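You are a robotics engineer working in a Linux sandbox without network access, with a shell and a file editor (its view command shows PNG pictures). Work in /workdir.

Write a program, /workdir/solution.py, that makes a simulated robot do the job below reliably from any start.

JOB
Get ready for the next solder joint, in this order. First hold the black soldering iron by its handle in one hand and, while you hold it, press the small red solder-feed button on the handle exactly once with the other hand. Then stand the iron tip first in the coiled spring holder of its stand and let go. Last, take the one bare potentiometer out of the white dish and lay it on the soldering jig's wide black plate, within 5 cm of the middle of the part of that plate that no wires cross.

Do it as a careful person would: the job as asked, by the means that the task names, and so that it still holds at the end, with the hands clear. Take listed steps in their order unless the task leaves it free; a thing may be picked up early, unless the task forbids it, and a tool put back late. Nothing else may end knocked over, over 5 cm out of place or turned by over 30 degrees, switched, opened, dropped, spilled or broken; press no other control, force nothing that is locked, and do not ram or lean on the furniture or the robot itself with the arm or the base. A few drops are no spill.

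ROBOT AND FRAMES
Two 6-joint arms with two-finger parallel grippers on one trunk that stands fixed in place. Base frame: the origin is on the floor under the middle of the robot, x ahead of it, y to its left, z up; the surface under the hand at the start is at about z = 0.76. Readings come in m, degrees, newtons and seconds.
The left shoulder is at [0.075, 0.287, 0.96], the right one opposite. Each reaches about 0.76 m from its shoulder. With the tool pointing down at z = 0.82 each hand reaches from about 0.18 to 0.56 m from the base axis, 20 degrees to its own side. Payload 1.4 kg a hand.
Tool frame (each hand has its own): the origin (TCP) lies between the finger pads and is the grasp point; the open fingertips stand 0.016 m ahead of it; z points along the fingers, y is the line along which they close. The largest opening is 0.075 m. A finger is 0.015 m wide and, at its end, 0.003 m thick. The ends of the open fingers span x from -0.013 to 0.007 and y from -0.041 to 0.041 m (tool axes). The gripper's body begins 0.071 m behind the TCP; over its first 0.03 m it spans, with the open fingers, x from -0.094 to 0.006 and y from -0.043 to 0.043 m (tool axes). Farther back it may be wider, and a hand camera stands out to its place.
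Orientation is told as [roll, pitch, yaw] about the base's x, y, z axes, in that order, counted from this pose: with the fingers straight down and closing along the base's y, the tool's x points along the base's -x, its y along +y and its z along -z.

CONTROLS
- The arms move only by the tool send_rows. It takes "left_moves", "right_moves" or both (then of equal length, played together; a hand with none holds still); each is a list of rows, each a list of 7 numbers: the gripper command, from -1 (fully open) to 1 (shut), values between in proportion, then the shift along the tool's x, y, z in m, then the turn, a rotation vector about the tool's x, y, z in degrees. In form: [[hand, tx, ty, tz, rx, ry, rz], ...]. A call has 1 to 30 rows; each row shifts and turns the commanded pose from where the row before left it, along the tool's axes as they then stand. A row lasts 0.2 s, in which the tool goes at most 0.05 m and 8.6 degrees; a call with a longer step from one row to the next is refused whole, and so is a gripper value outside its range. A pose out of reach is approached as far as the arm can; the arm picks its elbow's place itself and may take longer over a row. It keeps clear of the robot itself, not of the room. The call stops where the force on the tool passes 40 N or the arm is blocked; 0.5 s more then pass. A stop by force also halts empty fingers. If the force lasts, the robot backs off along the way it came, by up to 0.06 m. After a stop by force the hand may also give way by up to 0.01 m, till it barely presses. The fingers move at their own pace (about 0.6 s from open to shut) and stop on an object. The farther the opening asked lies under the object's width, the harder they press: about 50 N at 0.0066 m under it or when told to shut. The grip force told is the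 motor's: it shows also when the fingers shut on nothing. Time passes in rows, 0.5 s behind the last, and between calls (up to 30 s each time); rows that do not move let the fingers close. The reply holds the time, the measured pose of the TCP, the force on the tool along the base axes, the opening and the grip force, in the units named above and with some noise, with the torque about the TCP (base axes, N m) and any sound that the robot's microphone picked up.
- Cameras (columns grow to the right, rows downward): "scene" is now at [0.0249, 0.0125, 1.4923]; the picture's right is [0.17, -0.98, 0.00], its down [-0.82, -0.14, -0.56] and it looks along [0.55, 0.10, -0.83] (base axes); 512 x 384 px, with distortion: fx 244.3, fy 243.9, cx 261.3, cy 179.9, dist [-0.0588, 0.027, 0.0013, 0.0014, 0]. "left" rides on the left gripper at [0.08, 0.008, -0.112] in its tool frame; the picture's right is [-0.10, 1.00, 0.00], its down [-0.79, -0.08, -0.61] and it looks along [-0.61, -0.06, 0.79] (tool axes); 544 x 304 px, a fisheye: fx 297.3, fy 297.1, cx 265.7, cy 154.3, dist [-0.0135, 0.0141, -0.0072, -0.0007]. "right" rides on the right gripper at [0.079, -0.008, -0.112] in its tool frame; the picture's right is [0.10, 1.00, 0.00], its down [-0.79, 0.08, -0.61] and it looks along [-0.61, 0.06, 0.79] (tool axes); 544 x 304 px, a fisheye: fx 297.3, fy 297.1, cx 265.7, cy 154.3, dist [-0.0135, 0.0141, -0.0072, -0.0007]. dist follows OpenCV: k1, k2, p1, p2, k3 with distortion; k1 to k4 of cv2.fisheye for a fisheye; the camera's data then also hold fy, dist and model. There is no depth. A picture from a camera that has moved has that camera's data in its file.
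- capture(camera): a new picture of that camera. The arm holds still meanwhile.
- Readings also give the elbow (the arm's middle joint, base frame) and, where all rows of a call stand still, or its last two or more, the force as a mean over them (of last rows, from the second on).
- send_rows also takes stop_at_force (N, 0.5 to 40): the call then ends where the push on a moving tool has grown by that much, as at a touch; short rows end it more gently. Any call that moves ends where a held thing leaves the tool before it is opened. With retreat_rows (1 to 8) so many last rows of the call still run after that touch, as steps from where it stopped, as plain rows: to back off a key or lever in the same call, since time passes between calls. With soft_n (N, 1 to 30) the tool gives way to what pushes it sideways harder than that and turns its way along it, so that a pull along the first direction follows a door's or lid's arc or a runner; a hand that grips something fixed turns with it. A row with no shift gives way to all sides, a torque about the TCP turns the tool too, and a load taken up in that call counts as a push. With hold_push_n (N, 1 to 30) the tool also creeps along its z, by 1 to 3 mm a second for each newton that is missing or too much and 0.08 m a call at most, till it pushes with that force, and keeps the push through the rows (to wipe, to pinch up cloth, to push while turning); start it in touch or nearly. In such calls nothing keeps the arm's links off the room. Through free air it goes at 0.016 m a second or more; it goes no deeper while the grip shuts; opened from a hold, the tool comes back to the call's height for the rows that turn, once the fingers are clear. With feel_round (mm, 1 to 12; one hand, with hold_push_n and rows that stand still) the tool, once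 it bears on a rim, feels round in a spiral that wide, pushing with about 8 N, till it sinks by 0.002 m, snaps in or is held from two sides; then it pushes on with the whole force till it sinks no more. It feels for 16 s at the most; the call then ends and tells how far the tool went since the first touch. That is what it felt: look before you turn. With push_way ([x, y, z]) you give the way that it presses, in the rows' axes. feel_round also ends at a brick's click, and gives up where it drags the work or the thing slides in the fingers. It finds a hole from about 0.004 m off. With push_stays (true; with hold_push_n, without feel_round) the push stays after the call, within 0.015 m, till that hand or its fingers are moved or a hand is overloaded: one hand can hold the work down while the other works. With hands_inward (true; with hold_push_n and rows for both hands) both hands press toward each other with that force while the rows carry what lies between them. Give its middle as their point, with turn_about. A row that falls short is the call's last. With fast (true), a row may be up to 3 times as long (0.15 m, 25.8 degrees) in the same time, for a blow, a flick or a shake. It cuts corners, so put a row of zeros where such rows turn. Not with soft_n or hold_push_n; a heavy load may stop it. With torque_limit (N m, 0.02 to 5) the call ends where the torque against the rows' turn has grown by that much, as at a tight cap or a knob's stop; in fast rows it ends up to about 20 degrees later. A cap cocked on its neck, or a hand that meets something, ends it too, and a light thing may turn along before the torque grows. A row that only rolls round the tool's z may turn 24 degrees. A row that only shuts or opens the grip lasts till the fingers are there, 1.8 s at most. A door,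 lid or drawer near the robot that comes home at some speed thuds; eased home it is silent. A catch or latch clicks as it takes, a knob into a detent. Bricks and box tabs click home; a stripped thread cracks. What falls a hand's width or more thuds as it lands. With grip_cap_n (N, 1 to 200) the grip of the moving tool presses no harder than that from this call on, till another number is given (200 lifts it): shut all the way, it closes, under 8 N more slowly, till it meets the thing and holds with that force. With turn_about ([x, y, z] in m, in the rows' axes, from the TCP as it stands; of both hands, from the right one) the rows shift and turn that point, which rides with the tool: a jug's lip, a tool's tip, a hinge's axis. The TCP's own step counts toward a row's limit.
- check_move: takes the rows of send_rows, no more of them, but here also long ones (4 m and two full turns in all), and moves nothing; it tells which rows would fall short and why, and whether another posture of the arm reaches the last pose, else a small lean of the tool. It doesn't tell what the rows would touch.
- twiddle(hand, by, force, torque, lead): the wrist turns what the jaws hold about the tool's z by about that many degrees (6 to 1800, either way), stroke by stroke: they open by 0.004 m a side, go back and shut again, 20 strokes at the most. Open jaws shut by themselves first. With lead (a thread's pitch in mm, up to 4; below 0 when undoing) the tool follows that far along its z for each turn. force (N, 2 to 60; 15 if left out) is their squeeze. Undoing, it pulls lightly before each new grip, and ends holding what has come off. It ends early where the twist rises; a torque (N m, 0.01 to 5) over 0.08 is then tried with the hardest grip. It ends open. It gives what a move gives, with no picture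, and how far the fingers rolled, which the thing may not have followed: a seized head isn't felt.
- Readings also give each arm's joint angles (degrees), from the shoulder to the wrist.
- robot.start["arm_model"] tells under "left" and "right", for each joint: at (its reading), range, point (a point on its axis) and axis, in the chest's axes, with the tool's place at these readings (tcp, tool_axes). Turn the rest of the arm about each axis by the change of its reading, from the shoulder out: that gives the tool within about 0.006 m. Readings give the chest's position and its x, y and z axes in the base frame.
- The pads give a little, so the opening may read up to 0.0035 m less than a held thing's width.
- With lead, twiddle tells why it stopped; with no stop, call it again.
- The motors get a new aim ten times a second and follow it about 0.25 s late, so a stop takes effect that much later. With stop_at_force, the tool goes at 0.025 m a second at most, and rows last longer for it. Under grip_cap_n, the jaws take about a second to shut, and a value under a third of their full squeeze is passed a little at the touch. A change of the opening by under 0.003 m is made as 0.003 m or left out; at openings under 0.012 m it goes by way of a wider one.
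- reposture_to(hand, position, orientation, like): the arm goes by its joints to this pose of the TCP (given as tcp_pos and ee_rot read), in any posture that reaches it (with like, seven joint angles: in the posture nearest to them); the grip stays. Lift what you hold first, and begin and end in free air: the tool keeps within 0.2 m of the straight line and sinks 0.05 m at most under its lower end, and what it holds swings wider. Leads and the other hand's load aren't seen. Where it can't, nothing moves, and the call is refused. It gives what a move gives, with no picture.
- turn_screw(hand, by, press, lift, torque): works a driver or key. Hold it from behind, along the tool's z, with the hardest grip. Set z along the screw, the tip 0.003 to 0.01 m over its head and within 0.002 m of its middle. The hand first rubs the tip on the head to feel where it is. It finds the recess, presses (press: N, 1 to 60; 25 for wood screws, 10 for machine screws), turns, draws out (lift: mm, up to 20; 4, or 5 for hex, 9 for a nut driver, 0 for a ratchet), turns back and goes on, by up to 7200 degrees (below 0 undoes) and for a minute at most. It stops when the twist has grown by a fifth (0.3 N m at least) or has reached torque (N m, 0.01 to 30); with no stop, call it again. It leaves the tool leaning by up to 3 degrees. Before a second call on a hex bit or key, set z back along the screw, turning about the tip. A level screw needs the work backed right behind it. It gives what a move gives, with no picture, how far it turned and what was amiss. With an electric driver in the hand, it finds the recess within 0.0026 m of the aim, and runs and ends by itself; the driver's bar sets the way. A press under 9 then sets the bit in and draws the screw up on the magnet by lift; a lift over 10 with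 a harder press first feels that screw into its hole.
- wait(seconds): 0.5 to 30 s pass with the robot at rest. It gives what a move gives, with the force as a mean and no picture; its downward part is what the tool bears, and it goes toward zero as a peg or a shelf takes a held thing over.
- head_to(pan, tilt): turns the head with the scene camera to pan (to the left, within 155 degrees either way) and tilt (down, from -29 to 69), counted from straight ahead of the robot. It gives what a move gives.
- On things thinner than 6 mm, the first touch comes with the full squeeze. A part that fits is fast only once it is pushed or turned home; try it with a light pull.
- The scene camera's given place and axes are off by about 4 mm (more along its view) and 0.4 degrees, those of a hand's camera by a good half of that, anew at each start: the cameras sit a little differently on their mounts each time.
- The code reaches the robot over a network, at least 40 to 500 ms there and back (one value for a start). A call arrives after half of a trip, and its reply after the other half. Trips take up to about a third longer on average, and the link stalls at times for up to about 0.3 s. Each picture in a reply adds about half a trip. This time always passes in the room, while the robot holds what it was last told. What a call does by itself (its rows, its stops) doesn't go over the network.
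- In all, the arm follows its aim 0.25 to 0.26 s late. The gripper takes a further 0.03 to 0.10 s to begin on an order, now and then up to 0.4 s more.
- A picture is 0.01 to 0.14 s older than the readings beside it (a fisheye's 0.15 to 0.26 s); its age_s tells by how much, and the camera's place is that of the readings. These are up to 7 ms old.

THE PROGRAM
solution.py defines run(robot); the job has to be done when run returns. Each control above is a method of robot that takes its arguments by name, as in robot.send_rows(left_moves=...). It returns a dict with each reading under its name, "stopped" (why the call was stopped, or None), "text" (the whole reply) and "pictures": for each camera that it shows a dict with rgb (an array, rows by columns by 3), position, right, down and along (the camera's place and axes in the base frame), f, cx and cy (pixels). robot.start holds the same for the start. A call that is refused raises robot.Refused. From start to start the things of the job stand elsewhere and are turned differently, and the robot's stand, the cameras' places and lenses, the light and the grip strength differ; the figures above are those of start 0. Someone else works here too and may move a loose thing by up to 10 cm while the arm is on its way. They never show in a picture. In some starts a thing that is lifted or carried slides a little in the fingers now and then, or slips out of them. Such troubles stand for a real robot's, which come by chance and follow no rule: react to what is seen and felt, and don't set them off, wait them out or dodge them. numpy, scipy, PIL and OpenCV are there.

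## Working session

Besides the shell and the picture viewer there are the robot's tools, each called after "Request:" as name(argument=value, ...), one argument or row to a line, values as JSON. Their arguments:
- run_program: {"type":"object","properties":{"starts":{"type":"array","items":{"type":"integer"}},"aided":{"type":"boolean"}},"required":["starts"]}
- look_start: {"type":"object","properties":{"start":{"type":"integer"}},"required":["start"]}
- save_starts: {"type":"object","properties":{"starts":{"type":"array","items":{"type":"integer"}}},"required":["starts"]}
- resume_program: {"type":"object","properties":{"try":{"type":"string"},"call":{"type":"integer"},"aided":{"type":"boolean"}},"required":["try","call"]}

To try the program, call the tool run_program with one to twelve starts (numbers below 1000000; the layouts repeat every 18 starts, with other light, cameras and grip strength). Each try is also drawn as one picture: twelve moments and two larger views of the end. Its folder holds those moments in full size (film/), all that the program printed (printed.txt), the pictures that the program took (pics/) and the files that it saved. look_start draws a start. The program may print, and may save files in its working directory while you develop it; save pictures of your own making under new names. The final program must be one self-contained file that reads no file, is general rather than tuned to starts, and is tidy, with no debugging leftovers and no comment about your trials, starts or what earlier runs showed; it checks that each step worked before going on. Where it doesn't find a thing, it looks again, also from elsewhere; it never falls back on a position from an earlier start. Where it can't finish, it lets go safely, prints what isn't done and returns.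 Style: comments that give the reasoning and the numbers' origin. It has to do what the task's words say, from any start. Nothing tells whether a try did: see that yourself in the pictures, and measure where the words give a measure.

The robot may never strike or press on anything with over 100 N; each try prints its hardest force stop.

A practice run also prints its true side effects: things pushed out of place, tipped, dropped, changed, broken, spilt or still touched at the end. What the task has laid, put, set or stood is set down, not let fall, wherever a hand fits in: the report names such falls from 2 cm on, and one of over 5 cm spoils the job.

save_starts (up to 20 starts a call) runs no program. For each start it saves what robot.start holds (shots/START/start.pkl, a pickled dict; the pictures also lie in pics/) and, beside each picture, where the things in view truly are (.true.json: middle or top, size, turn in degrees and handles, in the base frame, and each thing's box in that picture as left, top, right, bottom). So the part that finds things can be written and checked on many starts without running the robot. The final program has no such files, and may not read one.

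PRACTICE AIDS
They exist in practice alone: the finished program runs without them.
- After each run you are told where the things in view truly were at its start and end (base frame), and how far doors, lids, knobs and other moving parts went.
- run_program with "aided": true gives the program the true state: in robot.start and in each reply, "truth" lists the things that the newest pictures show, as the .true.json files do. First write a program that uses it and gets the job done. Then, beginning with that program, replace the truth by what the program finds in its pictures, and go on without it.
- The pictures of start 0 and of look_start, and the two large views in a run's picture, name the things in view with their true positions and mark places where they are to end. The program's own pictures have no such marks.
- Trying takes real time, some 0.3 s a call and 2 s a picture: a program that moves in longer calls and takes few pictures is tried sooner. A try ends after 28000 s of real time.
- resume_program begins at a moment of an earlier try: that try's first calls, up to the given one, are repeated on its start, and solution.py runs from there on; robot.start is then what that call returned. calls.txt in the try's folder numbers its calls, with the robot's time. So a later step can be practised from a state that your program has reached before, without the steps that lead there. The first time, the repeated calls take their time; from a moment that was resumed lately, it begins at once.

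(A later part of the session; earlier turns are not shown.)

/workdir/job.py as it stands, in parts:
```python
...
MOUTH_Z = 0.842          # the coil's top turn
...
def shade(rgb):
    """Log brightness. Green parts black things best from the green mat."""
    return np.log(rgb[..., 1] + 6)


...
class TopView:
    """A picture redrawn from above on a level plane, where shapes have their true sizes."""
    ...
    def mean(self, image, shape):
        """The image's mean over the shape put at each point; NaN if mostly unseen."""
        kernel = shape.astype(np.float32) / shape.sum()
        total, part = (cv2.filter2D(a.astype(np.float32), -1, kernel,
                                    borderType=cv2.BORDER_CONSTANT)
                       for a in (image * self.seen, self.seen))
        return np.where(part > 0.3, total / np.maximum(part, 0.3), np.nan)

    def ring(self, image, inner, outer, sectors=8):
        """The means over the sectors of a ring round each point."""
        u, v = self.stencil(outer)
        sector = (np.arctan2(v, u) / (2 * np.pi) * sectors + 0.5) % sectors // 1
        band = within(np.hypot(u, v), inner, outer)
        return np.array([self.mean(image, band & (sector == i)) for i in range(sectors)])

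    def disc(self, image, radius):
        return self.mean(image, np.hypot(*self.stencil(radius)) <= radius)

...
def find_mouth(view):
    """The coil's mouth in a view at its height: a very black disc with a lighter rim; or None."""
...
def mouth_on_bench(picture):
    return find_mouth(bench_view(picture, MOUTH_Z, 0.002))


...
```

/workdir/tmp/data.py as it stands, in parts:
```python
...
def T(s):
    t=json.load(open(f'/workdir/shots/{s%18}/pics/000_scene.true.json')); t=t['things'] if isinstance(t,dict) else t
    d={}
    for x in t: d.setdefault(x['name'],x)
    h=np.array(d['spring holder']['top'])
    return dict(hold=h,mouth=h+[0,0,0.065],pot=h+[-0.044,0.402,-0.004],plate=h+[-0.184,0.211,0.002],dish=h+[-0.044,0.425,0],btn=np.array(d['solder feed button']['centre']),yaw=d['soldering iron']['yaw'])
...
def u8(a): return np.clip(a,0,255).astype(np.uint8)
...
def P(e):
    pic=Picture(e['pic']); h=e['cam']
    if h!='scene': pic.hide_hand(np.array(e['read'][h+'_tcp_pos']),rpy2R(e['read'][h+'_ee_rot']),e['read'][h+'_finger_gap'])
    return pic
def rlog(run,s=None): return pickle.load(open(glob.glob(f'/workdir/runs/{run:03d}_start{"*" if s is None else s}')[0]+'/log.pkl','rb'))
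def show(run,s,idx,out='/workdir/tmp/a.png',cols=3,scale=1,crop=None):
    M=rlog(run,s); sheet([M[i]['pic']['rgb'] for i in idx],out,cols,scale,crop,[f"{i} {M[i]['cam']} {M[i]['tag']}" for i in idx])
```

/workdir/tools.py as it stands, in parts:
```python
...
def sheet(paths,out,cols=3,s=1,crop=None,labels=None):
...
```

Request:
run_program(
  starts=[1,5,7],
  aided=true,
)

```text
start 1: the program ran to its end; ended at 205 s after 126 calls; force stops 0; side effects: none; picture: runs/017_start1/film.png
truly, at the start (base frame, m): soldering iron middle [0.269, -0.314, 0.771], turned 102.0 degrees; solder feed button middle [0.273, -0.312, 0.782], slid to -0.0 (shut 0.0, open 0.002); spring holder top [0.464, -0.216, 0.777], turned -90.0 degrees; jig-held potentiometer middle [0.42, 0.186, 0.773], turned -90.0 degrees; black jig plate top [0.28, -0.005, 0.779], turned -95.0 degrees; jig-held potentiometer middle [0.261, -0.054, 0.772], turned -95.0 degrees; jig-held potentiometer middle [0.276, -0.055, 0.772], turned -95.0 degrees; jig-held potentiometer middle [0.245, -0.052, 0.772], turned -95.0 degrees; jig-held potentiometer middle [0.292, -0.056, 0.772], turned -95.0 degrees; potentiometer shaft middle [0.26, -0.066, 0.77], turned to 150.0 degrees (shut 0.0, open 300.0); potentiometer shaft middle [0.275, -0.067, 0.77], turned to 150.0 degrees (shut 0.0, open 300.0); jig-held potentiometer middle [0.307, -0.058, 0.772], turned -95.0 degrees; potentiometer shaft middle [0.244, -0.064, 0.77], turned to 150.0 degrees (shut 0.0, open 300.0); potentiometer shaft middle [0.291, -0.069, 0.77], turned to 150.0 degrees (shut 0.0, open 300.0); soldering jig middle [0.319, -0.054, 0.77], turned -95.0 degrees; lead wire middle [0.355, -0.028, 0.78],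 turned to -0.7 degrees (shut 0.0, open 100.0)
truly, at the end (base frame, m): soldering iron middle [0.477, -0.211, 0.887], turned -167.0 degrees; solder feed button middle [0.465, -0.213, 0.889], slid to -0.0 (shut 0.0, open 0.002); spring holder top [0.464, -0.216, 0.777], turned -90.0 degrees; jig-held potentiometer middle [0.293, -0.01, 0.787], turned -91.0 degrees; black jig plate top [0.281, -0.003, 0.779], turned -95.0 degrees; lead plug middle [0.241, 0.522, 0.766], turned to -0.0 degrees (shut 0.0, open 100.0); lead plug middle [0.241, 0.54, 0.766], turned to -0.0 degrees (shut 0.0, open 100.0); lead plug middle [0.241, 0.572, 0.766], turned to -0.0 degrees (shut 0.0, open 100.0); lead dish middle [0.305, 0.54, 0.773], turned -90.0 degrees; solder feed tube middle [0.433, -0.444, 0.808]; iron cable middle [0.44, -0.378, 0.836]; kitchen scale tare button middle [0.249, 0.67, 0.779], slid to -0.0 (shut 0.0, open 0.002); packing tape roll middle [0.413, -0.324, 0.797], turned -90.0 degrees; heat dial middle [0.47, -0.566, 0.795], turned to 162.0 degrees (shut 0.0, open 270.0); spare solder spool middle [0.47, -0.495, 0.775], turned -90.0 degrees; short paper sheet middle [0.287, -0.258, 0.76], its own corners [[0.211, -0.176, 0.76], [0.197, -0.316, 0.76], [0.361, -0.334, 0.76], [0.379, -0.206, 0.76]], 100% lying open
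truly, parts that move: solder feed button slides from 0 (shut) to 2 (open) mm: -0 at the start, -0 to 1.7 on the way, -0 at the end; potentiometer shaft turns from 0 (shut) to 300 (open) degrees: 150 at the start, 150 to 150 on the way, 150 at the end; potentiometer shaft turns from 0 (shut) to 300 (open) degrees: 150 at the start, 150 to 150 on the way, 150 at the end; potentiometer shaft turns from 0 (shut) to 300 (open) degrees: 150 at the start, 150 to 150 on the way, 150 at the end; potentiometer shaft turns from 0 (shut) to 300 (open) degrees: 150 at the start, 150 to 150 on the way, 150 at the end; lead wire turns from 0 (shut) to 100 (open) degrees: -0.7 at the start, -0.7 to -0 on the way, -0.7 at the end; lead plug turns from 0 (shut) to 100 (open) degrees: -0 at the start, -0 to -0 on the way, -0 at the end; lead plug turns from 0 (shut) to 100 (open) degrees: -0 at the start, -0 to -0 on the way, -0 at the end

start 5: the program ran to its end; ended at 211 s after 177 calls; force stops 0; side effects: none; picture: runs/017_start5/film.png
truly, at the start (base frame, m): soldering iron middle [0.443, -0.255, 0.771], turned 105.0 degrees; solder feed button middle [0.447, -0.254, 0.782], slid to -0.0 (shut 0.0, open 0.002); spring holder top [0.664, -0.166, 0.777], turned -90.0 degrees; jig-held potentiometer middle [0.62, 0.236, 0.773], turned -90.0 degrees; black jig plate top [0.48, 0.045, 0.779], turned -95.0 degrees; jig-held potentiometer middle [0.445, -0.002, 0.772], turned -95.0 degrees; short paper sheet middle [0.487, -0.208, 0.76], its own corners [[0.411, -0.126, 0.76], [0.397, -0.266, 0.761], [0.561, -0.284, 0.76], [0.579, -0.156, 0.76]], 100% lying open; lead plug middle [0.477, 0.106, 0.763], turned to -0.2 degrees (shut 0.0, open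 100.0); jig-held potentiometer middle [0.461, -0.004, 0.772], turned -95.0 degrees; jig-held potentiometer middle [0.476, -0.005, 0.772], turned -95.0 degrees; jig-held potentiometer middle [0.492, -0.006, 0.772], turned -95.0 degrees; jig-held potentiometer middle [0.508, -0.008, 0.772], turned -95.0 degrees; soldering jig middle [0.519, -0.004, 0.77], turned -95.0 degrees; lower paper sheet middle [0.528, -0.095, 0.76], its own corners [[0.426, 0.012, 0.76], [0.405, -0.178, 0.761], [0.63, -0.204, 0.76], [0.65, -0.011, 0.76]], 100% lying open; pen cap middle [0.557, -0.202, 0.763], turned 95.0 degrees; jig-held potentiometer middle [0.523, -0.009, 0.772], turned -95.0 degrees
truly, at the end (base frame, m): soldering iron middle [0.68, -0.159, 0.887], turned -172.0 degrees; solder feed button middle [0.667, -0.16, 0.889], slid to -0.0 (shut 0.0, open 0.002); spring holder top [0.666, -0.163, 0.777], turned -91.0 degrees; jig-held potentiometer middle [0.624, 0.322, 0.773], turned -157.0 degrees; black jig plate top [0.481, 0.046, 0.779], turned -95.0 degrees; lead dish middle [0.505, 0.59, 0.773], turned -90.0 degrees; lead plug middle [0.497, 0.326, 0.763], turned to 0.3 degrees (shut 0.0, open 100.0); lead plug middle [0.494, 0.303, 0.766], turned to -0.1 degrees (shut 0.0, open 100.0); lead plug middle [0.51, 0.314, 0.763], turned to -0.0 degrees (shut 0.0, open 100.0); kitchen scale tare button middle [0.449, 0.72, 0.779], slid to -0.0 (shut 0.0, open 0.002); lead wire middle [0.509, 0.302, 0.762], turned to 0.0 degrees (shut 0.0, open 100.0); lead wire middle [0.509, 0.287, 0.766], turned to 0.0 degrees (shut 0.0, open 100.0); lead wire middle [0.521, 0.292, 0.762], turned to -0.0 degrees (shut 0.0, open 100.0); lead wire middle [0.519, 0.283, 0.762], turned to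 0.1 degrees (shut 0.0, open 100.0); lead wire middle [0.518, 0.272, 0.765], turned to 0.0 degrees (shut 0.0, open 100.0); red wire end middle [0.464, 0.21, 0.762], turned to -0.0 degrees (shut 0.0, open 40.0)
truly, parts that move: solder feed button slides from 0 (shut) to 2 (open) mm: -0 at the start, -0 to 1.8 on the way, -0 at the end; lead plug turns from 0 (shut) to 100 (open) degrees: -0.2 at the start, -0.2 to -0.2 on the way, -0.2 at the end; lead plug turns from 0 (shut) to 100 (open) degrees: -0 at the start, -0 to -0 on the way, -0 at the end; lead plug turns from 0 (shut) to 100 (open) degrees: -0 at the start, -0 to -0 on the way, -0 at the end; lead plug turns from 0 (shut) to 100 (open) degrees: -0 at the start, -0 to -0 on the way, -0 at the end; lead wire turns from 0 (shut) to 100 (open) degrees: 0 at the start, 0 to 0 on the way, 0 at the end; lead plug turns from 0 (shut) to 100 (open) degrees: -0 at the start, -0 to -0 on the way, -0 at the end; lead wire turns from 0 (shut) to 100 (open) degrees: -0 at the start, -0 to -0 on the way, -0 at the end

start 7: the program ran to its end; ended at 178 s after 126 calls; force stops 0; side effects: none; picture: runs/017_start7/film.png
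truly, at the start (base frame, m): soldering iron middle [0.418, -0.19, 0.771], turned 102.0 degrees; solder feed button middle [0.422, -0.188, 0.782], slid to -0.0 (shut 0.0, open 0.002); spring holder top [0.614, -0.116, 0.777], turned -90.0 degrees; jig-held potentiometer middle [0.57, 0.286, 0.773], turned -90.0 degrees; black jig plate top [0.43, 0.095, 0.779], turned -95.0 degrees; short paper sheet middle [0.437, -0.158, 0.76], its own corners [[0.361, -0.076, 0.76], [0.347, -0.216, 0.76], [0.511, -0.234, 0.76], [0.529, -0.106, 0.76]], 100% lying open; potentiometer shaft middle [0.394, 0.036, 0.77], turned to 150.0 degrees (shut 0.0, open 300.0); jig-held potentiometer middle [0.395, 0.048, 0.772], turned -95.0 degrees; lead plug middle [0.427, 0.156, 0.763], turned to -0.1 degrees (shut 0.0, open 100.0); lower paper sheet middle [0.478, -0.045, 0.76], its own corners [[0.376, 0.062, 0.76], [0.355, -0.128, 0.761], [0.58, -0.154, 0.76], [0.6, 0.039, 0.76]], 100% lying open; jig-held potentiometer middle [0.411, 0.046, 0.772], turned -95.0 degrees; jig-held potentiometer middle [0.426, 0.045, 0.772], turned -95.0 degrees; pen cap middle [0.507, -0.152, 0.763], turned 94.0 degrees; jig-held potentiometer middle [0.442, 0.044, 0.772], turned -95.0 degrees; jig-held potentiometer middle [0.457, 0.042, 0.772], turned -95.0 degrees; soldering jig middle [0.469, 0.046, 0.77], turned -95.0 degrees
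truly, at the end (base frame, m): soldering iron middle [0.417, -0.19, 0.771], turned 105.0 degrees; solder feed button middle [0.42, -0.189, 0.782], slid to -0.0 (shut 0.0, open 0.002); spring holder top [0.614, -0.116, 0.777], turned -90.0 degrees; jig-held potentiometer middle [0.44, 0.111, 0.787], turned -82.0 degrees; black jig plate top [0.434, 0.094, 0.779], turned -96.0 degrees; solder feed tube middle [0.455, -0.579, 0.763]; iron cable middle [0.485, -0.55, 0.764]; red wire end middle [0.414, 0.26, 0.762], turned to -0.0 degrees (shut 0.0, open 40.0); yellow wire end middle [0.417, 0.26, 0.762], turned to 0.0 degrees (shut 0.0, open 40.0); lead dish middle [0.455, 0.64, 0.773], turned -90.0 degrees; wire lead middle [0.416, 0.255, 0.762], turned 95.0 degrees; cream card sheet middle [0.504, 0.362, 0.76], its own corners [[0.364, 0.552, 0.76], [0.36, 0.182, 0.76], [0.643, 0.172, 0.761], [0.647, 0.542, 0.76]], 100% lying open; wire lead middle [0.488, 0.278, 0.765], turned -71.0 degrees; lead wire middle [0.419, 0.22, 0.762], turned to 0.0 degrees (shut 0.0, open 100.0); wire lead middle [0.49, 0.275, 0.762], turned -73.0 degrees; red wire end middle [0.491, 0.274, 0.766], turned to -0.0 degrees (shut 0.0, open 40.0)
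truly, parts that move: solder feed button slides from 0 (shut) to 2 (open) mm: -0 at the start, -0 to 2 on the way, -0 at the end; potentiometer shaft turns from 0 (shut) to 300 (open) degrees: 150 at the start, 150 to 150 on the way, 150 at the end; lead plug turns from 0 (shut) to 100 (open) degrees: -0.1 at the start, -0.2 to -0.1 on the way, -0.2 at the end; lead plug turns from 0 (shut) to 100 (open) degrees: -0 at the start, -0 to -0 on the way, -0 at the end; lead plug turns from 0 (shut) to 100 (open) degrees: 0 at the start, 0 to 0 on the way, 0 at the end; lead plug turns from 0 (shut) to 100 (open) degrees: -0 at the start, -0 to -0 on the way, -0 at the end; lead wire turns from 0 (shut) to 100 (open) degrees: 0 at the start, 0 to 0 on the way, 0 at the end; lead plug turns from 0 (shut) to 100 (open) degrees: -0 at the start, -0 to -0 on the way, -0 at the end
```

```bash
cd /workdir; ./v 17 | cut -c1-170
```

```text
== /workdir/runs/017_start1
[c3 p0 t6.4] head iron [ 0.2782 -0.3106  0.784 ] 102.6
[c7 p2 t11.6] look iron [ 0.2651 -0.3023  0.784 ] 100.5
[c11 p4 t16.4] hover iron [ 0.2753 -0.3023  0.784 ] 99.64
[c14 p4 t23.0]   * force stop []
[c15 p4 t24.6]   * force stop []
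[c15 p4 t24.6] touch [ 0.2793 -0.3384  0.7826]
[c18 p6 t26.7] before grip 0.03427 0.005968
[c19 p6 t28.9] gap 0.0249
[c20 p6 t30.6] press at [ 0.35   -0.3381  0.88  ] 70 0
[c24 p8 t34.7] in hand [0.0341 0.0032 0.008 ] button [ 0.3611 -0.3079  0.8834]
[c30 p10 t48.0] left sees [ 0.3586 -0.311   0.8875] [ 0.3092 -0.8414 -0.4432]
[c38 p14 t56.6] hover [-1.5884 -1.3335 30.006 ] share 0
[c46 p18 t64.7] hover [-0.274  -0.3954 26.5585] share 0.4518
[c48 p18 t68.4] stroke [ 0.3601 -0.3104  0.8893] 0.01872
[c49 p18 t72.8]   *  ['heard: click']
[c50 p18 t75.5] clicks 1
[c55 p19 t88.2] post [ 0.4292 -0.0917  0.9508] [ 42.3569  36.3304  69.2597  38.0757  69.5169 -25.4502]
[c63 p24 t100.7] upright [ -3.4726  -3.6077 118.1726   8.0489  46.4361 -23.7953] [ -3.4705   6.6602 134.4429 -18.4894  46.4393 -23.7955]
[c71 p27 t113.8] measure [18.4 -7.5  0. ] [-2.1  1.4  0. ] 0.06324 match [0.88 0.66] [0.0677 0.0799]
[c71 p27 t113.8]    true  [ 18.0284 -12.1022   0.    ] [-4.3285  3.2471  0.    ] 0.06562
[c77 p30 t120.9] measure [0.8 0.5 0. ] [-2.2  2.6  0. ] 0.0262 match [0.79 0.86] [0.0235 0.0225]
[c77 p30 t120.9]    true  [-2.4624  0.4097  0.    ] [-2.879  1.897  0.   ] 0.02632
[c82 p33 t128.4] measure [-7.2  6.3  0. ] [ 5.5 -2.7  0. ] -0.03405 match [0.63 0.84] [-0.0377 -0.0308]
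[c82 p33 t128.4]    true  [-3.8588  1.0119  0.    ] [-3.6289  2.5955  0.    ] -0.02455
[c83 p33 t132.9] short -0.001058 [0.0, -0.2, 2.4]
[c89 p35 t143.4] stands -0.004142 -13.93 -0.06137 0.75886905
[c92 p37 t150.3] head (array([0.416, 0.201, 0.771]), np.float64(90.0)) [0.4211 0.1811 0.773 ] [ 0.29  -0.004  0.779]
[c96 p39 t161.4] speck [0.4181 0.1836 0.773 ] 0.6893039
[c96 p39 t161.4] look [0.4181 0.1836 0.773 ]
[c100 p41 t165.5] speck [0.4202 0.1862 0.773 ] 0.6170908
[c100 p41 t165.5] hover [0.4202 0.1862 0.773 ]
[c103 p41 t171.6]   * force stop []
[c104 p41 t173.5]   * force stop []
[c104 p41 t173.5] touch [0.4199 0.1862 0.7798]
[c107 p43 t175.5] touched
[c108 p43 t177.5] gap 0.0134
[c112 p45 t180.9] lifted 0.0134
[c116 p47 t186.6] over plate [ 0.2934 -0.0099  0.8262] 0.0134
[c117 p47 t190.3]   * force stop []
[c118 p47 t192.2]   * force stop []
[c118 p47 t192.2] plate touch [ 0.293  -0.0084  0.7976] 0.0134
[c123 p49 t197.2] released
[c126 p50 t204.3] end
== /workdir/runs/017_start5
[c3 p0 t4.6] head iron [ 0.4457 -0.2493  0.784 ] 107.2
[c7 p2 t8.9] look iron [ 0.4426 -0.2494  0.784 ] 106.1
[c13 p5 t12.9] hover iron [ 0.4458 -0.2502  0.784 ] 107.7
[c15 p5 t17.3]   * force stop []
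[c16 p5 t19.0]   * force stop []
[c16 p5 t19.0] touch [ 0.4575 -0.2851  0.7823]
[c21 p8 t21.3] before grip 0.03748 -0.0001048
[c22 p8 t23.0] gap 0.0251
[c23 p8 t24.3] press at [ 0.4576 -0.2851  0.88  ] 80 0.2704
[c27 p10 t26.9] in hand [0.0371 0.0043 0.0092] button [ 0.469  -0.2493  0.8872]
[c33 p12 t37.2] left sees [ 0.4589 -0.2591  0.8957] [ 0.4297 -0.8055 -0.4083]
[c43 p17 t43.6] hover [ 1.2949 -1.6149 30.3259] share 0.112
[c51 p21 t47.9] hover [ 2.5176 -0.0182 28.73  ] share 0.9736
[c59 p25 t52.7] hover [ 1.7738  1.6157 24.162 ] share 0.1367
[c62 p25 t56.6] stroke [ 0.4552 -0.2608  0.8967] 0.02019
[c63 p25 t60.6]   *  ['heard: click, click']
[c64 p25 t63.0] clicks 2
[c69 p26 t73.6] post [0.5355 0.0096 0.9977] [ 28.0475  41.6419  49.9997  50.2366  73.5853 -19.8047]
[c79 p32 t83.1] upright [  6.0277  37.7016  65.5109  12.6472  63.5273 -12.1988] [  6.0259  42.4996  82.2191  -8.836   63.5226 -12.2083]
[c87 p35 t93.2] measure [11.8 -0.   0. ] [-2.4  0.7  0. ] 0.05758 match [0.76 0.76] [0.0592 0.0554]
[c87 p35 t93.2]    true  [8.3306 2.8591 0.    ] [-0.8905  0.4482  0.    ] 0.05513
[c93 p38 t97.2] measure [-0.3  3.5  0. ] [-2.8  0.9  0. ] 0.01887 match [0.82 0.84] [0.0154 0.0147]
[c93 p38 t97.2]    true  [-4.1277  2.0786  0.    ] [0.8378 0.8702 0.    ] 0.01581
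[c98 p41 t102.0] measure [2.1 7.  0. ] [-5.8 -0.1  0. ] -0.01663 match [0.74 0.81] [-0.0203 -0.0209]
[c98 p41 t102.0]    true  [-0.197   4.9266  0.    ] [0.6039 0.0772 0.    ] -0.0221
[c99 p41 t105.7] short 0.01271 [-1.3, -1.4, 4.9]
[c100 p41 t107.0] short 0.01214 [-5.9, -2.0, 7.7]
[c102 p41 t109.4] short 0.01194 [-4.0, -1.4, 6.2]
[c104 p41 t111.6] short 0.003441 [-2.9, -1.2, 3.0]
[c110 p43 t119.7] stands -0.01014 -10.89 -0.07363 0.50007206
[c113 p45 t125.1] head (array([0.611, 0.258, 0.771]), np.float64(90.0)) [0.619  0.2401 0.773 ] [0.4883 0.0519 0.779 ]
[c117 p47 t133.9] speck [0.6209 0.2248 0.773 ] 0.6860597
[c117 p47 t133.9] look [0.6209 0.2248 0.773 ]
[c121 p49 t136.5] speck [0.6229 0.2282 0.773 ] 0.49697596
[c121 p49 t136.5] hover [0.6229 0.2282 0.773 ]
[c124 p49 t140.8]   * force stop []
[c125 p49 t142.5]   * force stop []
[c125 p49 t142.5] touch [0.6274 0.2284 0.7923]
[c130 p52 t144.9] touched
[c131 p52 t146.0] gap 0
[c131 p52 t146.0] TROUBLE the fingers missed the potentiometer
[c136 p54 t153.8] head (array([0.62 , 0.258, 0.771]), np.float64(82.5)) [0.5753 0.2061 0.773 ] [0.485 0.052 0.779]
[c142 p57 t163.8] speck [0.5302 0.2531 0.773 ] 0.51398003
[c142 p57 t163.8] speck [0.5505 0.2084 0.773 ] 0.45899624
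[c142 p57 t163.8] look [0.5505 0.2084 0.773 ]
[c146 p59 t166.3] speck [0.5279 0.2563 0.773 ] 0.56690025
[c146 p59 t166.3] speck [0.5491 0.2083 0.773 ] 0.4261515
[c146 p59 t166.3] hover [0.5491 0.2083 0.773 ]
[c148 p59 t169.7]   * force stop []
[c149 p59 t171.5]   * force stop []
[c150 p59 t173.4]   * force stop []
[c150 p59 t173.4] touch [0.5491 0.2093 0.7822]
[c155 p62 t175.8] touched
[c156 p62 t176.9] gap 0
[c156 p62 t176.9] TROUBLE the fingers missed the potentiometer
[c166 p66 t193.9] TROUBLE the head doesn't see the potentiometer in its dish
[c175 p70 t207.4] TROUBLE the head doesn't see the potentiometer in its dish
[c177 p70 t210.8] GAVE UP
== /workdir/runs/017_start7
[c3 p0 t4.5] head iron [ 0.4195 -0.1821  0.784 ] 103.5
[c7 p2 t9.4] look iron [ 0.4182 -0.1842  0.784 ] 100.8
[c11 p4 t12.6] hover iron [ 0.4188 -0.1869  0.784 ] 103.1
[c14 p4 t17.9]   * force stop []
[c15 p4 t19.7]   * force stop []
[c15 p4 t19.7] touch [ 0.4242 -0.2206  0.782 ]
[c18 p6 t21.1] before grip 0.03423 0.00236
[c19 p6 t22.4] gap 0.0248
[c20 p6 t23.8] press at [ 0.4236 -0.2215  0.88  ] 80 0
[c24 p8 t26.8] in hand [ 0.0347 -0.0003  0.0082] button [ 0.4318 -0.1873  0.8886]
[c29 p10 t36.2] left sees [ 0.4239 -0.1984  0.9037] [ 0.4349 -0.8193 -0.3736]
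[c37 p14 t42.4] hover [ 0.5574 -1.045  27.0975] share 0.3111
[c40 p14 t46.4] stroke [ 0.4202 -0.1925  0.9054] 0.01943
[c41 p14 t50.4]   *  ['heard: click']
[c42 p14 t52.9] clicks 1
[c46 p15 t62.3] post [0.5266 0.0374 0.9743] [ 24.6631  36.6213  63.2451  44.8146  67.6558 -28.2182]
[c51 p18 t69.1] TROUBLE the coil is no longer where it was
[c55 p19 t76.5] post [0.5266 0.0372 0.9743] [ 24.6808  36.6519  63.1952  44.835   67.654  -28.2209]
[c62 p23 t84.6] TROUBLE the coil is no longer where it was
[c66 p24 t91.9] post [0.5265 0.0373 0.9743] [ 24.683   36.6181  63.2503  44.8124  67.6561 -28.2177]
[c71 p27 t98.6] TROUBLE the coil is no longer where it was
[c75 p28 t106.1] post [0.5267 0.0373 0.9743] [ 24.6718  36.6485  63.2007  44.8328  67.6541 -28.2207]
[c80 p31 t112.8] TROUBLE the coil is no longer where it was
[c84 p31 t125.9]   * force stop []
[c88 p31 t132.3] GAVE UP
[c90 p33 t132.3] head (array([0.566, 0.312, 0.771]), np.float64(90.0)) [0.5689 0.2913 0.773 ] [0.438 0.1   0.779]
[c94 p35 t141.7] speck [0.5765 0.2785 0.773 ] 0.68622905
[c94 p35 t141.7] look [0.5765 0.2785 0.773 ]
[c98 p37 t144.5] speck [0.5748 0.2781 0.773 ] 0.65902746
[c98 p37 t144.5] hover [0.5748 0.2781 0.773 ]
[c101 p37 t150.0]   * force stop []
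[c102 p37 t151.9]   * force stop []
[c102 p37 t151.9] touch [0.5774 0.2801 0.7892]
[c107 p40 t154.7] touched
[c108 p40 t155.9] gap 0.0136
[c112 p42 t158.4] lifted 0.0136
[c116 p44 t162.6] over plate [0.4405 0.1005 0.8267] 0.0136
[c117 p44 t166.2]   * force stop []
[c118 p44 t168.1]   * force stop []
[c118 p44 t168.1] plate touch [0.4447 0.0981 0.8042] 0.0136
[c123 p46 t171.7] released
[c126 p47 t177.6] end
```

```bash
cd /workdir/runs; for d in 017_start* 016_start* 008_start1 008_start17 008_start7; do echo $d $(stat -c '%y' $d/solution.py | cut -c12-19) $(ls -tr $d/pics/*.png | head -1 | xargs stat -c '%y' | cut -c12-19) $(stat -c '%y' $d/dev.txt 2>/dev/null| cut -c12-19) $(stat -c '%y' $d/film.png | cut -c12-19) $(ls $d/pics/*.png | wc -l); done; for f in $(ls -tr 017_start1/pics/*.png); do echo -n "$(basename $f .png) $(stat -c '%y' $f | cut -c12-19); "; done; nproc; uptime
```

```text
017_start1 17:47:27 00:00:00 18:10:17 00:00:00 54
017_start5 17:50:58 00:00:00 18:52:57 00:00:00 74
017_start7 17:47:27 00:00:00 17:59:23 00:00:00 51
016_start0 16:51:33 00:00:00 17:01:43 00:00:00 58
016_start2 16:52:27 00:00:00 17:40:45 00:00:00 63
016_start5 16:54:56 00:00:00 17:20:24 00:00:00 84
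008_start1 15:04:47 00:00:00 00:00:00 14
008_start17 15:04:43 00:00:00 00:00:00 14
008_start7 15:06:43 00:00:00 00:00:00 14
150_scene 00:00:00; 146_left 00:00:00; 144_left 00:00:00; 138_left 00:00:00; 136_left 00:00:00; 134_left 00:00:00; 131_left 00:00:00; 128_left 00:00:00; 126_left 00:00:00; 120_left 00:00:00; 118_left 00:00:00; 116_left 00:00:00; 113_left 00:00:00; 111_scene 00:00:00; 110_scene 00:00:00; 107_left 00:00:00; 105_left 00:00:00; 099_scene 00:00:00; 097_left 00:00:00; 095_left 00:00:00; 093_scene 00:00:00; 091_left 00:00:00; 089_left 00:00:00; 086_scene 00:00:00; 084_left 00:00:00; 082_left 00:00:00; 076_right 00:00:00; 074_right 00:00:00; 073_scene 00:00:00; 072_left 00:00:00; 070_left 00:00:00; 067_scene 00:00:00; 055_right 00:00:00; 053_right 00:00:00; 052_left 00:00:00; 050_left 00:00:00; 046_right 00:00:00; 044_right 00:00:00; 043_left 00:00:00; 040_left 00:00:00; 037_left 00:00:00; 034_left 00:00:00; 029_right 00:00:00; 027_right 00:00:00; 022_right 00:00:00; 020_right 00:00:00; 013_right 00:00:00; 011_right 00:00:00; 008_right 00:00:00; 006_right 00:00:00; 004_scene 00:00:00; 000_scene 00:00:00; 000_right 00:00:00; 000_left 00:00:00; 2
 18:55:18 up  5:08,  0 users,  load average: 0.16, 0.03, 0.01
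```

```bash
cd /workdir/tmp; python -c "
from data import *
show(17,5,[10,12,16,17,20,21,24,25],cols=4,scale=1.6,crop=(150,20,390,240))
show(17,5,[47,49,52,57,59,62],out='b.png',cols=3,scale=1)
M=rlog(17,5)
for i in (10,12,16,17,20,21,24,25):
    e=M[i]; r=e['read']; print(i,e['cam'],r['left_tcp_pos'],r['left_ee_rot'],r['left_joint angles'],r['right_tcp_pos'],[t['centre'] for t in e['truth'] if t['name']=='solder feed button'])
"
```

```text
10 right [0.2362, 0.4779, 0.9965] [0.3, -4.5, 45.2] [-45.1, 0.8, 0.0, 99.5, 75.2, 90.3, 0.1] [0.4586, -0.286, 0.8819] [[0.466, -0.253, 0.884]]
12 left [0.4165, -0.2125, 0.9395] [72.6, 0.5, -121.9] [67.0, 48.1, 0.0, 84.4, -21.5, 123.4, -78.6] [0.4583, -0.2862, 0.882] [[0.466, -0.253, 0.884]]
16 right [0.4435, -0.2403, 0.9355] [73.3, -0.3, -122.2] [65.4, 56.3, 0.0, 70.3, -16.9, 121.6, -79.1] [0.4581, -0.2862, 0.8821] [[0.466, -0.253, 0.884]]
17 right [0.4437, -0.2403, 0.9355] [73.3, -0.3, -122.2] [65.4, 56.3, 0.0, 70.3, -16.9, 121.6, -79.1] [0.4581, -0.2862, 0.8821] [[0.466, -0.254, 0.885]]
20 right [0.4469, -0.2476, 0.9294] [73.0, 0.1, -121.8] [65.5, 59.1, 0.0, 66.0, -14.9, 122.0, -79.1] [0.458, -0.2863, 0.8821] [[0.466, -0.254, 0.885]]
21 right [0.4469, -0.2476, 0.9294] [73.0, 0.1, -121.8] [65.5, 59.2, 0.0, 66.0, -14.9, 122.0, -79.1] [0.458, -0.2863, 0.8822] [[0.466, -0.254, 0.885]]
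24 right [0.4428, -0.2421, 0.9288] [72.9, 0.3, -122.0] [65.6, 57.4, 0.0, 69.4, -16.5, 122.1, -79.1] [0.4579, -0.2863, 0.8822] [[0.466, -0.254, 0.885]]
25 right [0.4428, -0.2421, 0.9289] [72.9, 0.3, -122.0] [65.6, 57.4, 0.0, 69.4, -16.5, 122.1, -79.1] [0.4579, -0.2863, 0.8822] [[0.466, -0.254, 0.885]]
```

View /workdir/tmp/a.png

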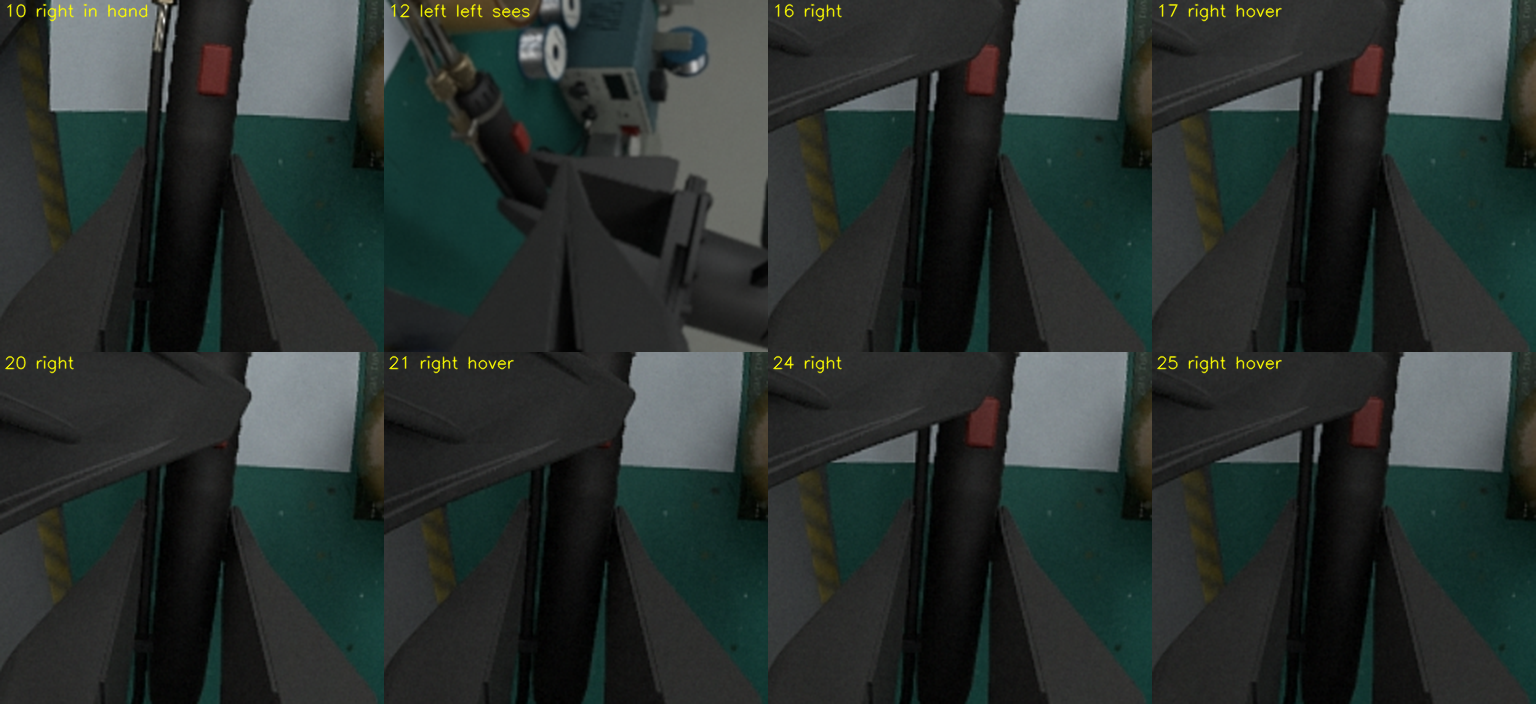

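View /workdir/tmp/b.png

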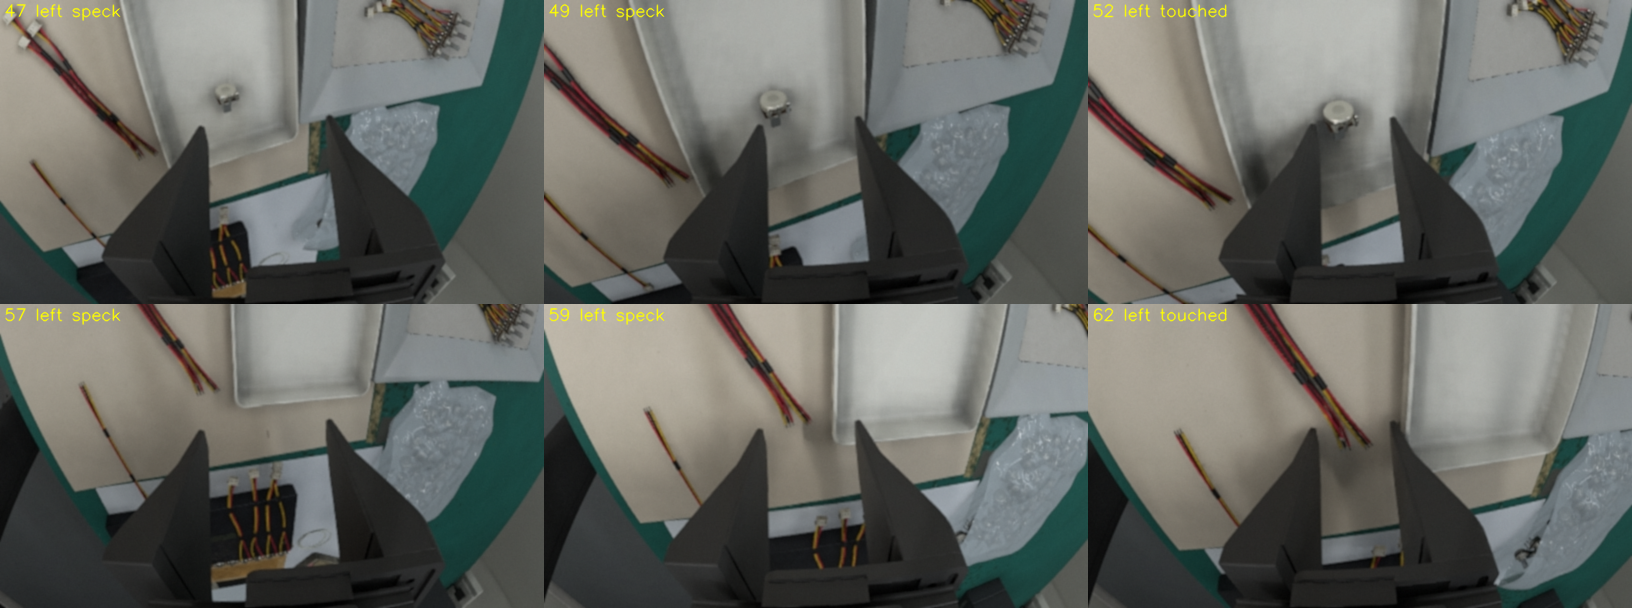

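```bash
cd /workdir/tmp; cat exp.py; python -c "
from data import *
ims=[];lab=[]
for s,idx in ((7,(15,18,)),(5,(43,)),(1,(41,43,45)),(7,(37,40,42)),(1,(47,49)),(7,(46,))):
    M=rlog(17,s)
    for i in idx: ims.append(M[i]['pic']['rgb'][:304]); lab.append(f'{s} {i} '+M[i]['tag'])
sheet(ims,'a.png',3,1,None,lab)
"
```

```text
# helpers for resumed experiments
import sys, pickle; sys.path.insert(0,'/workdir')
import numpy as np, job
from job import *
np.set_printoptions(precision=4,suppress=True,linewidth=200)
class R0:
    def __init__(s,robot,start):
        s._r=robot; st=pickle.load(open(f'/workdir/shots/{start}/start.pkl','rb')); s.start={**st,**robot.wait(seconds=0.5)}; s.Refused=robot.Refused
    def __getattr__(s,n): return getattr(s._r,n)
class X:
    def __init__(s,robot,start=0):
        s.robot=robot; s.rig=Rig(R0(robot,start)); s.out=open('dev.txt','w'); s.log=[]; s.rig.right.grip=1.0; s.rig.left.grip=1.0
    def say(s,*a): print(*a,file=s.out,flush=True)
    def cap(s,tag,cam='right'):
        c=s.robot.capture(camera=cam); r=s.rig.reading
        s.log.append(dict(cam=cam,pic=c['pictures'][cam],read={k:v for k,v in r.items() if k not in('pictures','arm_model','truth','text')},truth=c['truth'],tag=tag))
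        pickle.dump(s.log,open('log.pkl','wb'))
        return {x['name']:x for x in c['truth']}
```

View /workdir/tmp/a.png

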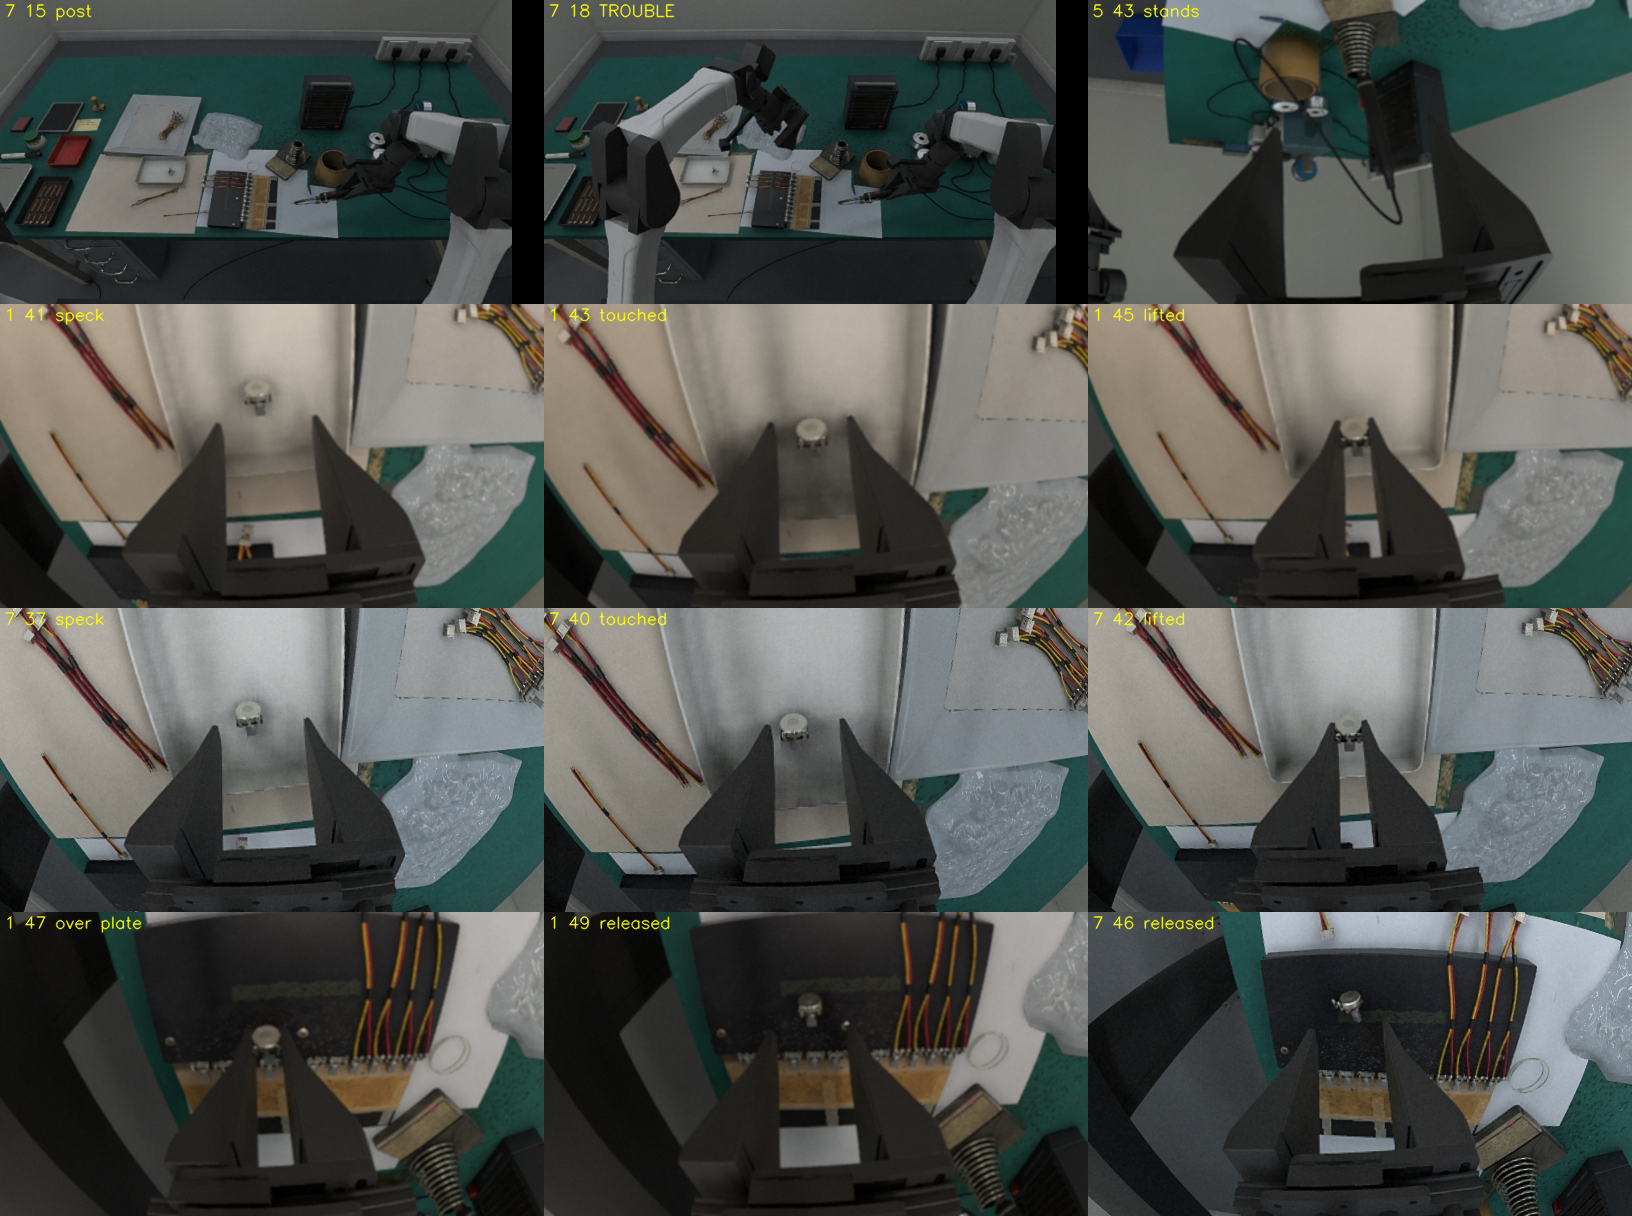

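```bash
cd /workdir/tmp; python -c "
from data import *
M=rlog(17,7)
m=mouth_on_bench(P(M[15])); print(m,T(7)['mouth'])
ims=[]
for i,sl in ((17,0.06),(18,0.012)):
    v=TopView(P(M[i]),m,sl+0.03,MOUTH_Z,0.001); print(find_mouth(v))
    b=shade(v.rgb); rim=np.sort(v.ring(b,0.014,0.020),0)[:3].mean(0); core=v.disc(b,0.009); d=np.nan_to_num(rim-core); k=np.unravel_index(d.argmax(),d.shape); print(d.max(),v.points[k],core[k]-np.percentile(b[v.seen>0],97))
    ims.append(cv2.resize(u8(v.rgb),(400,400)))
ims.append(M[17]['pic']['rgb'])
sheet(ims,'a.png',3,1)
"
```

```text
[ 0.621 -0.11   0.842] [ 0.614 -0.116  0.842]
[ 0.647 -0.172  0.842]
1.8050759 [ 0.647 -0.173  0.842] -2.5774586
[ 0.621 -0.111  0.842]
1.8729107 [ 0.621 -0.11   0.842] -2.2617831
```

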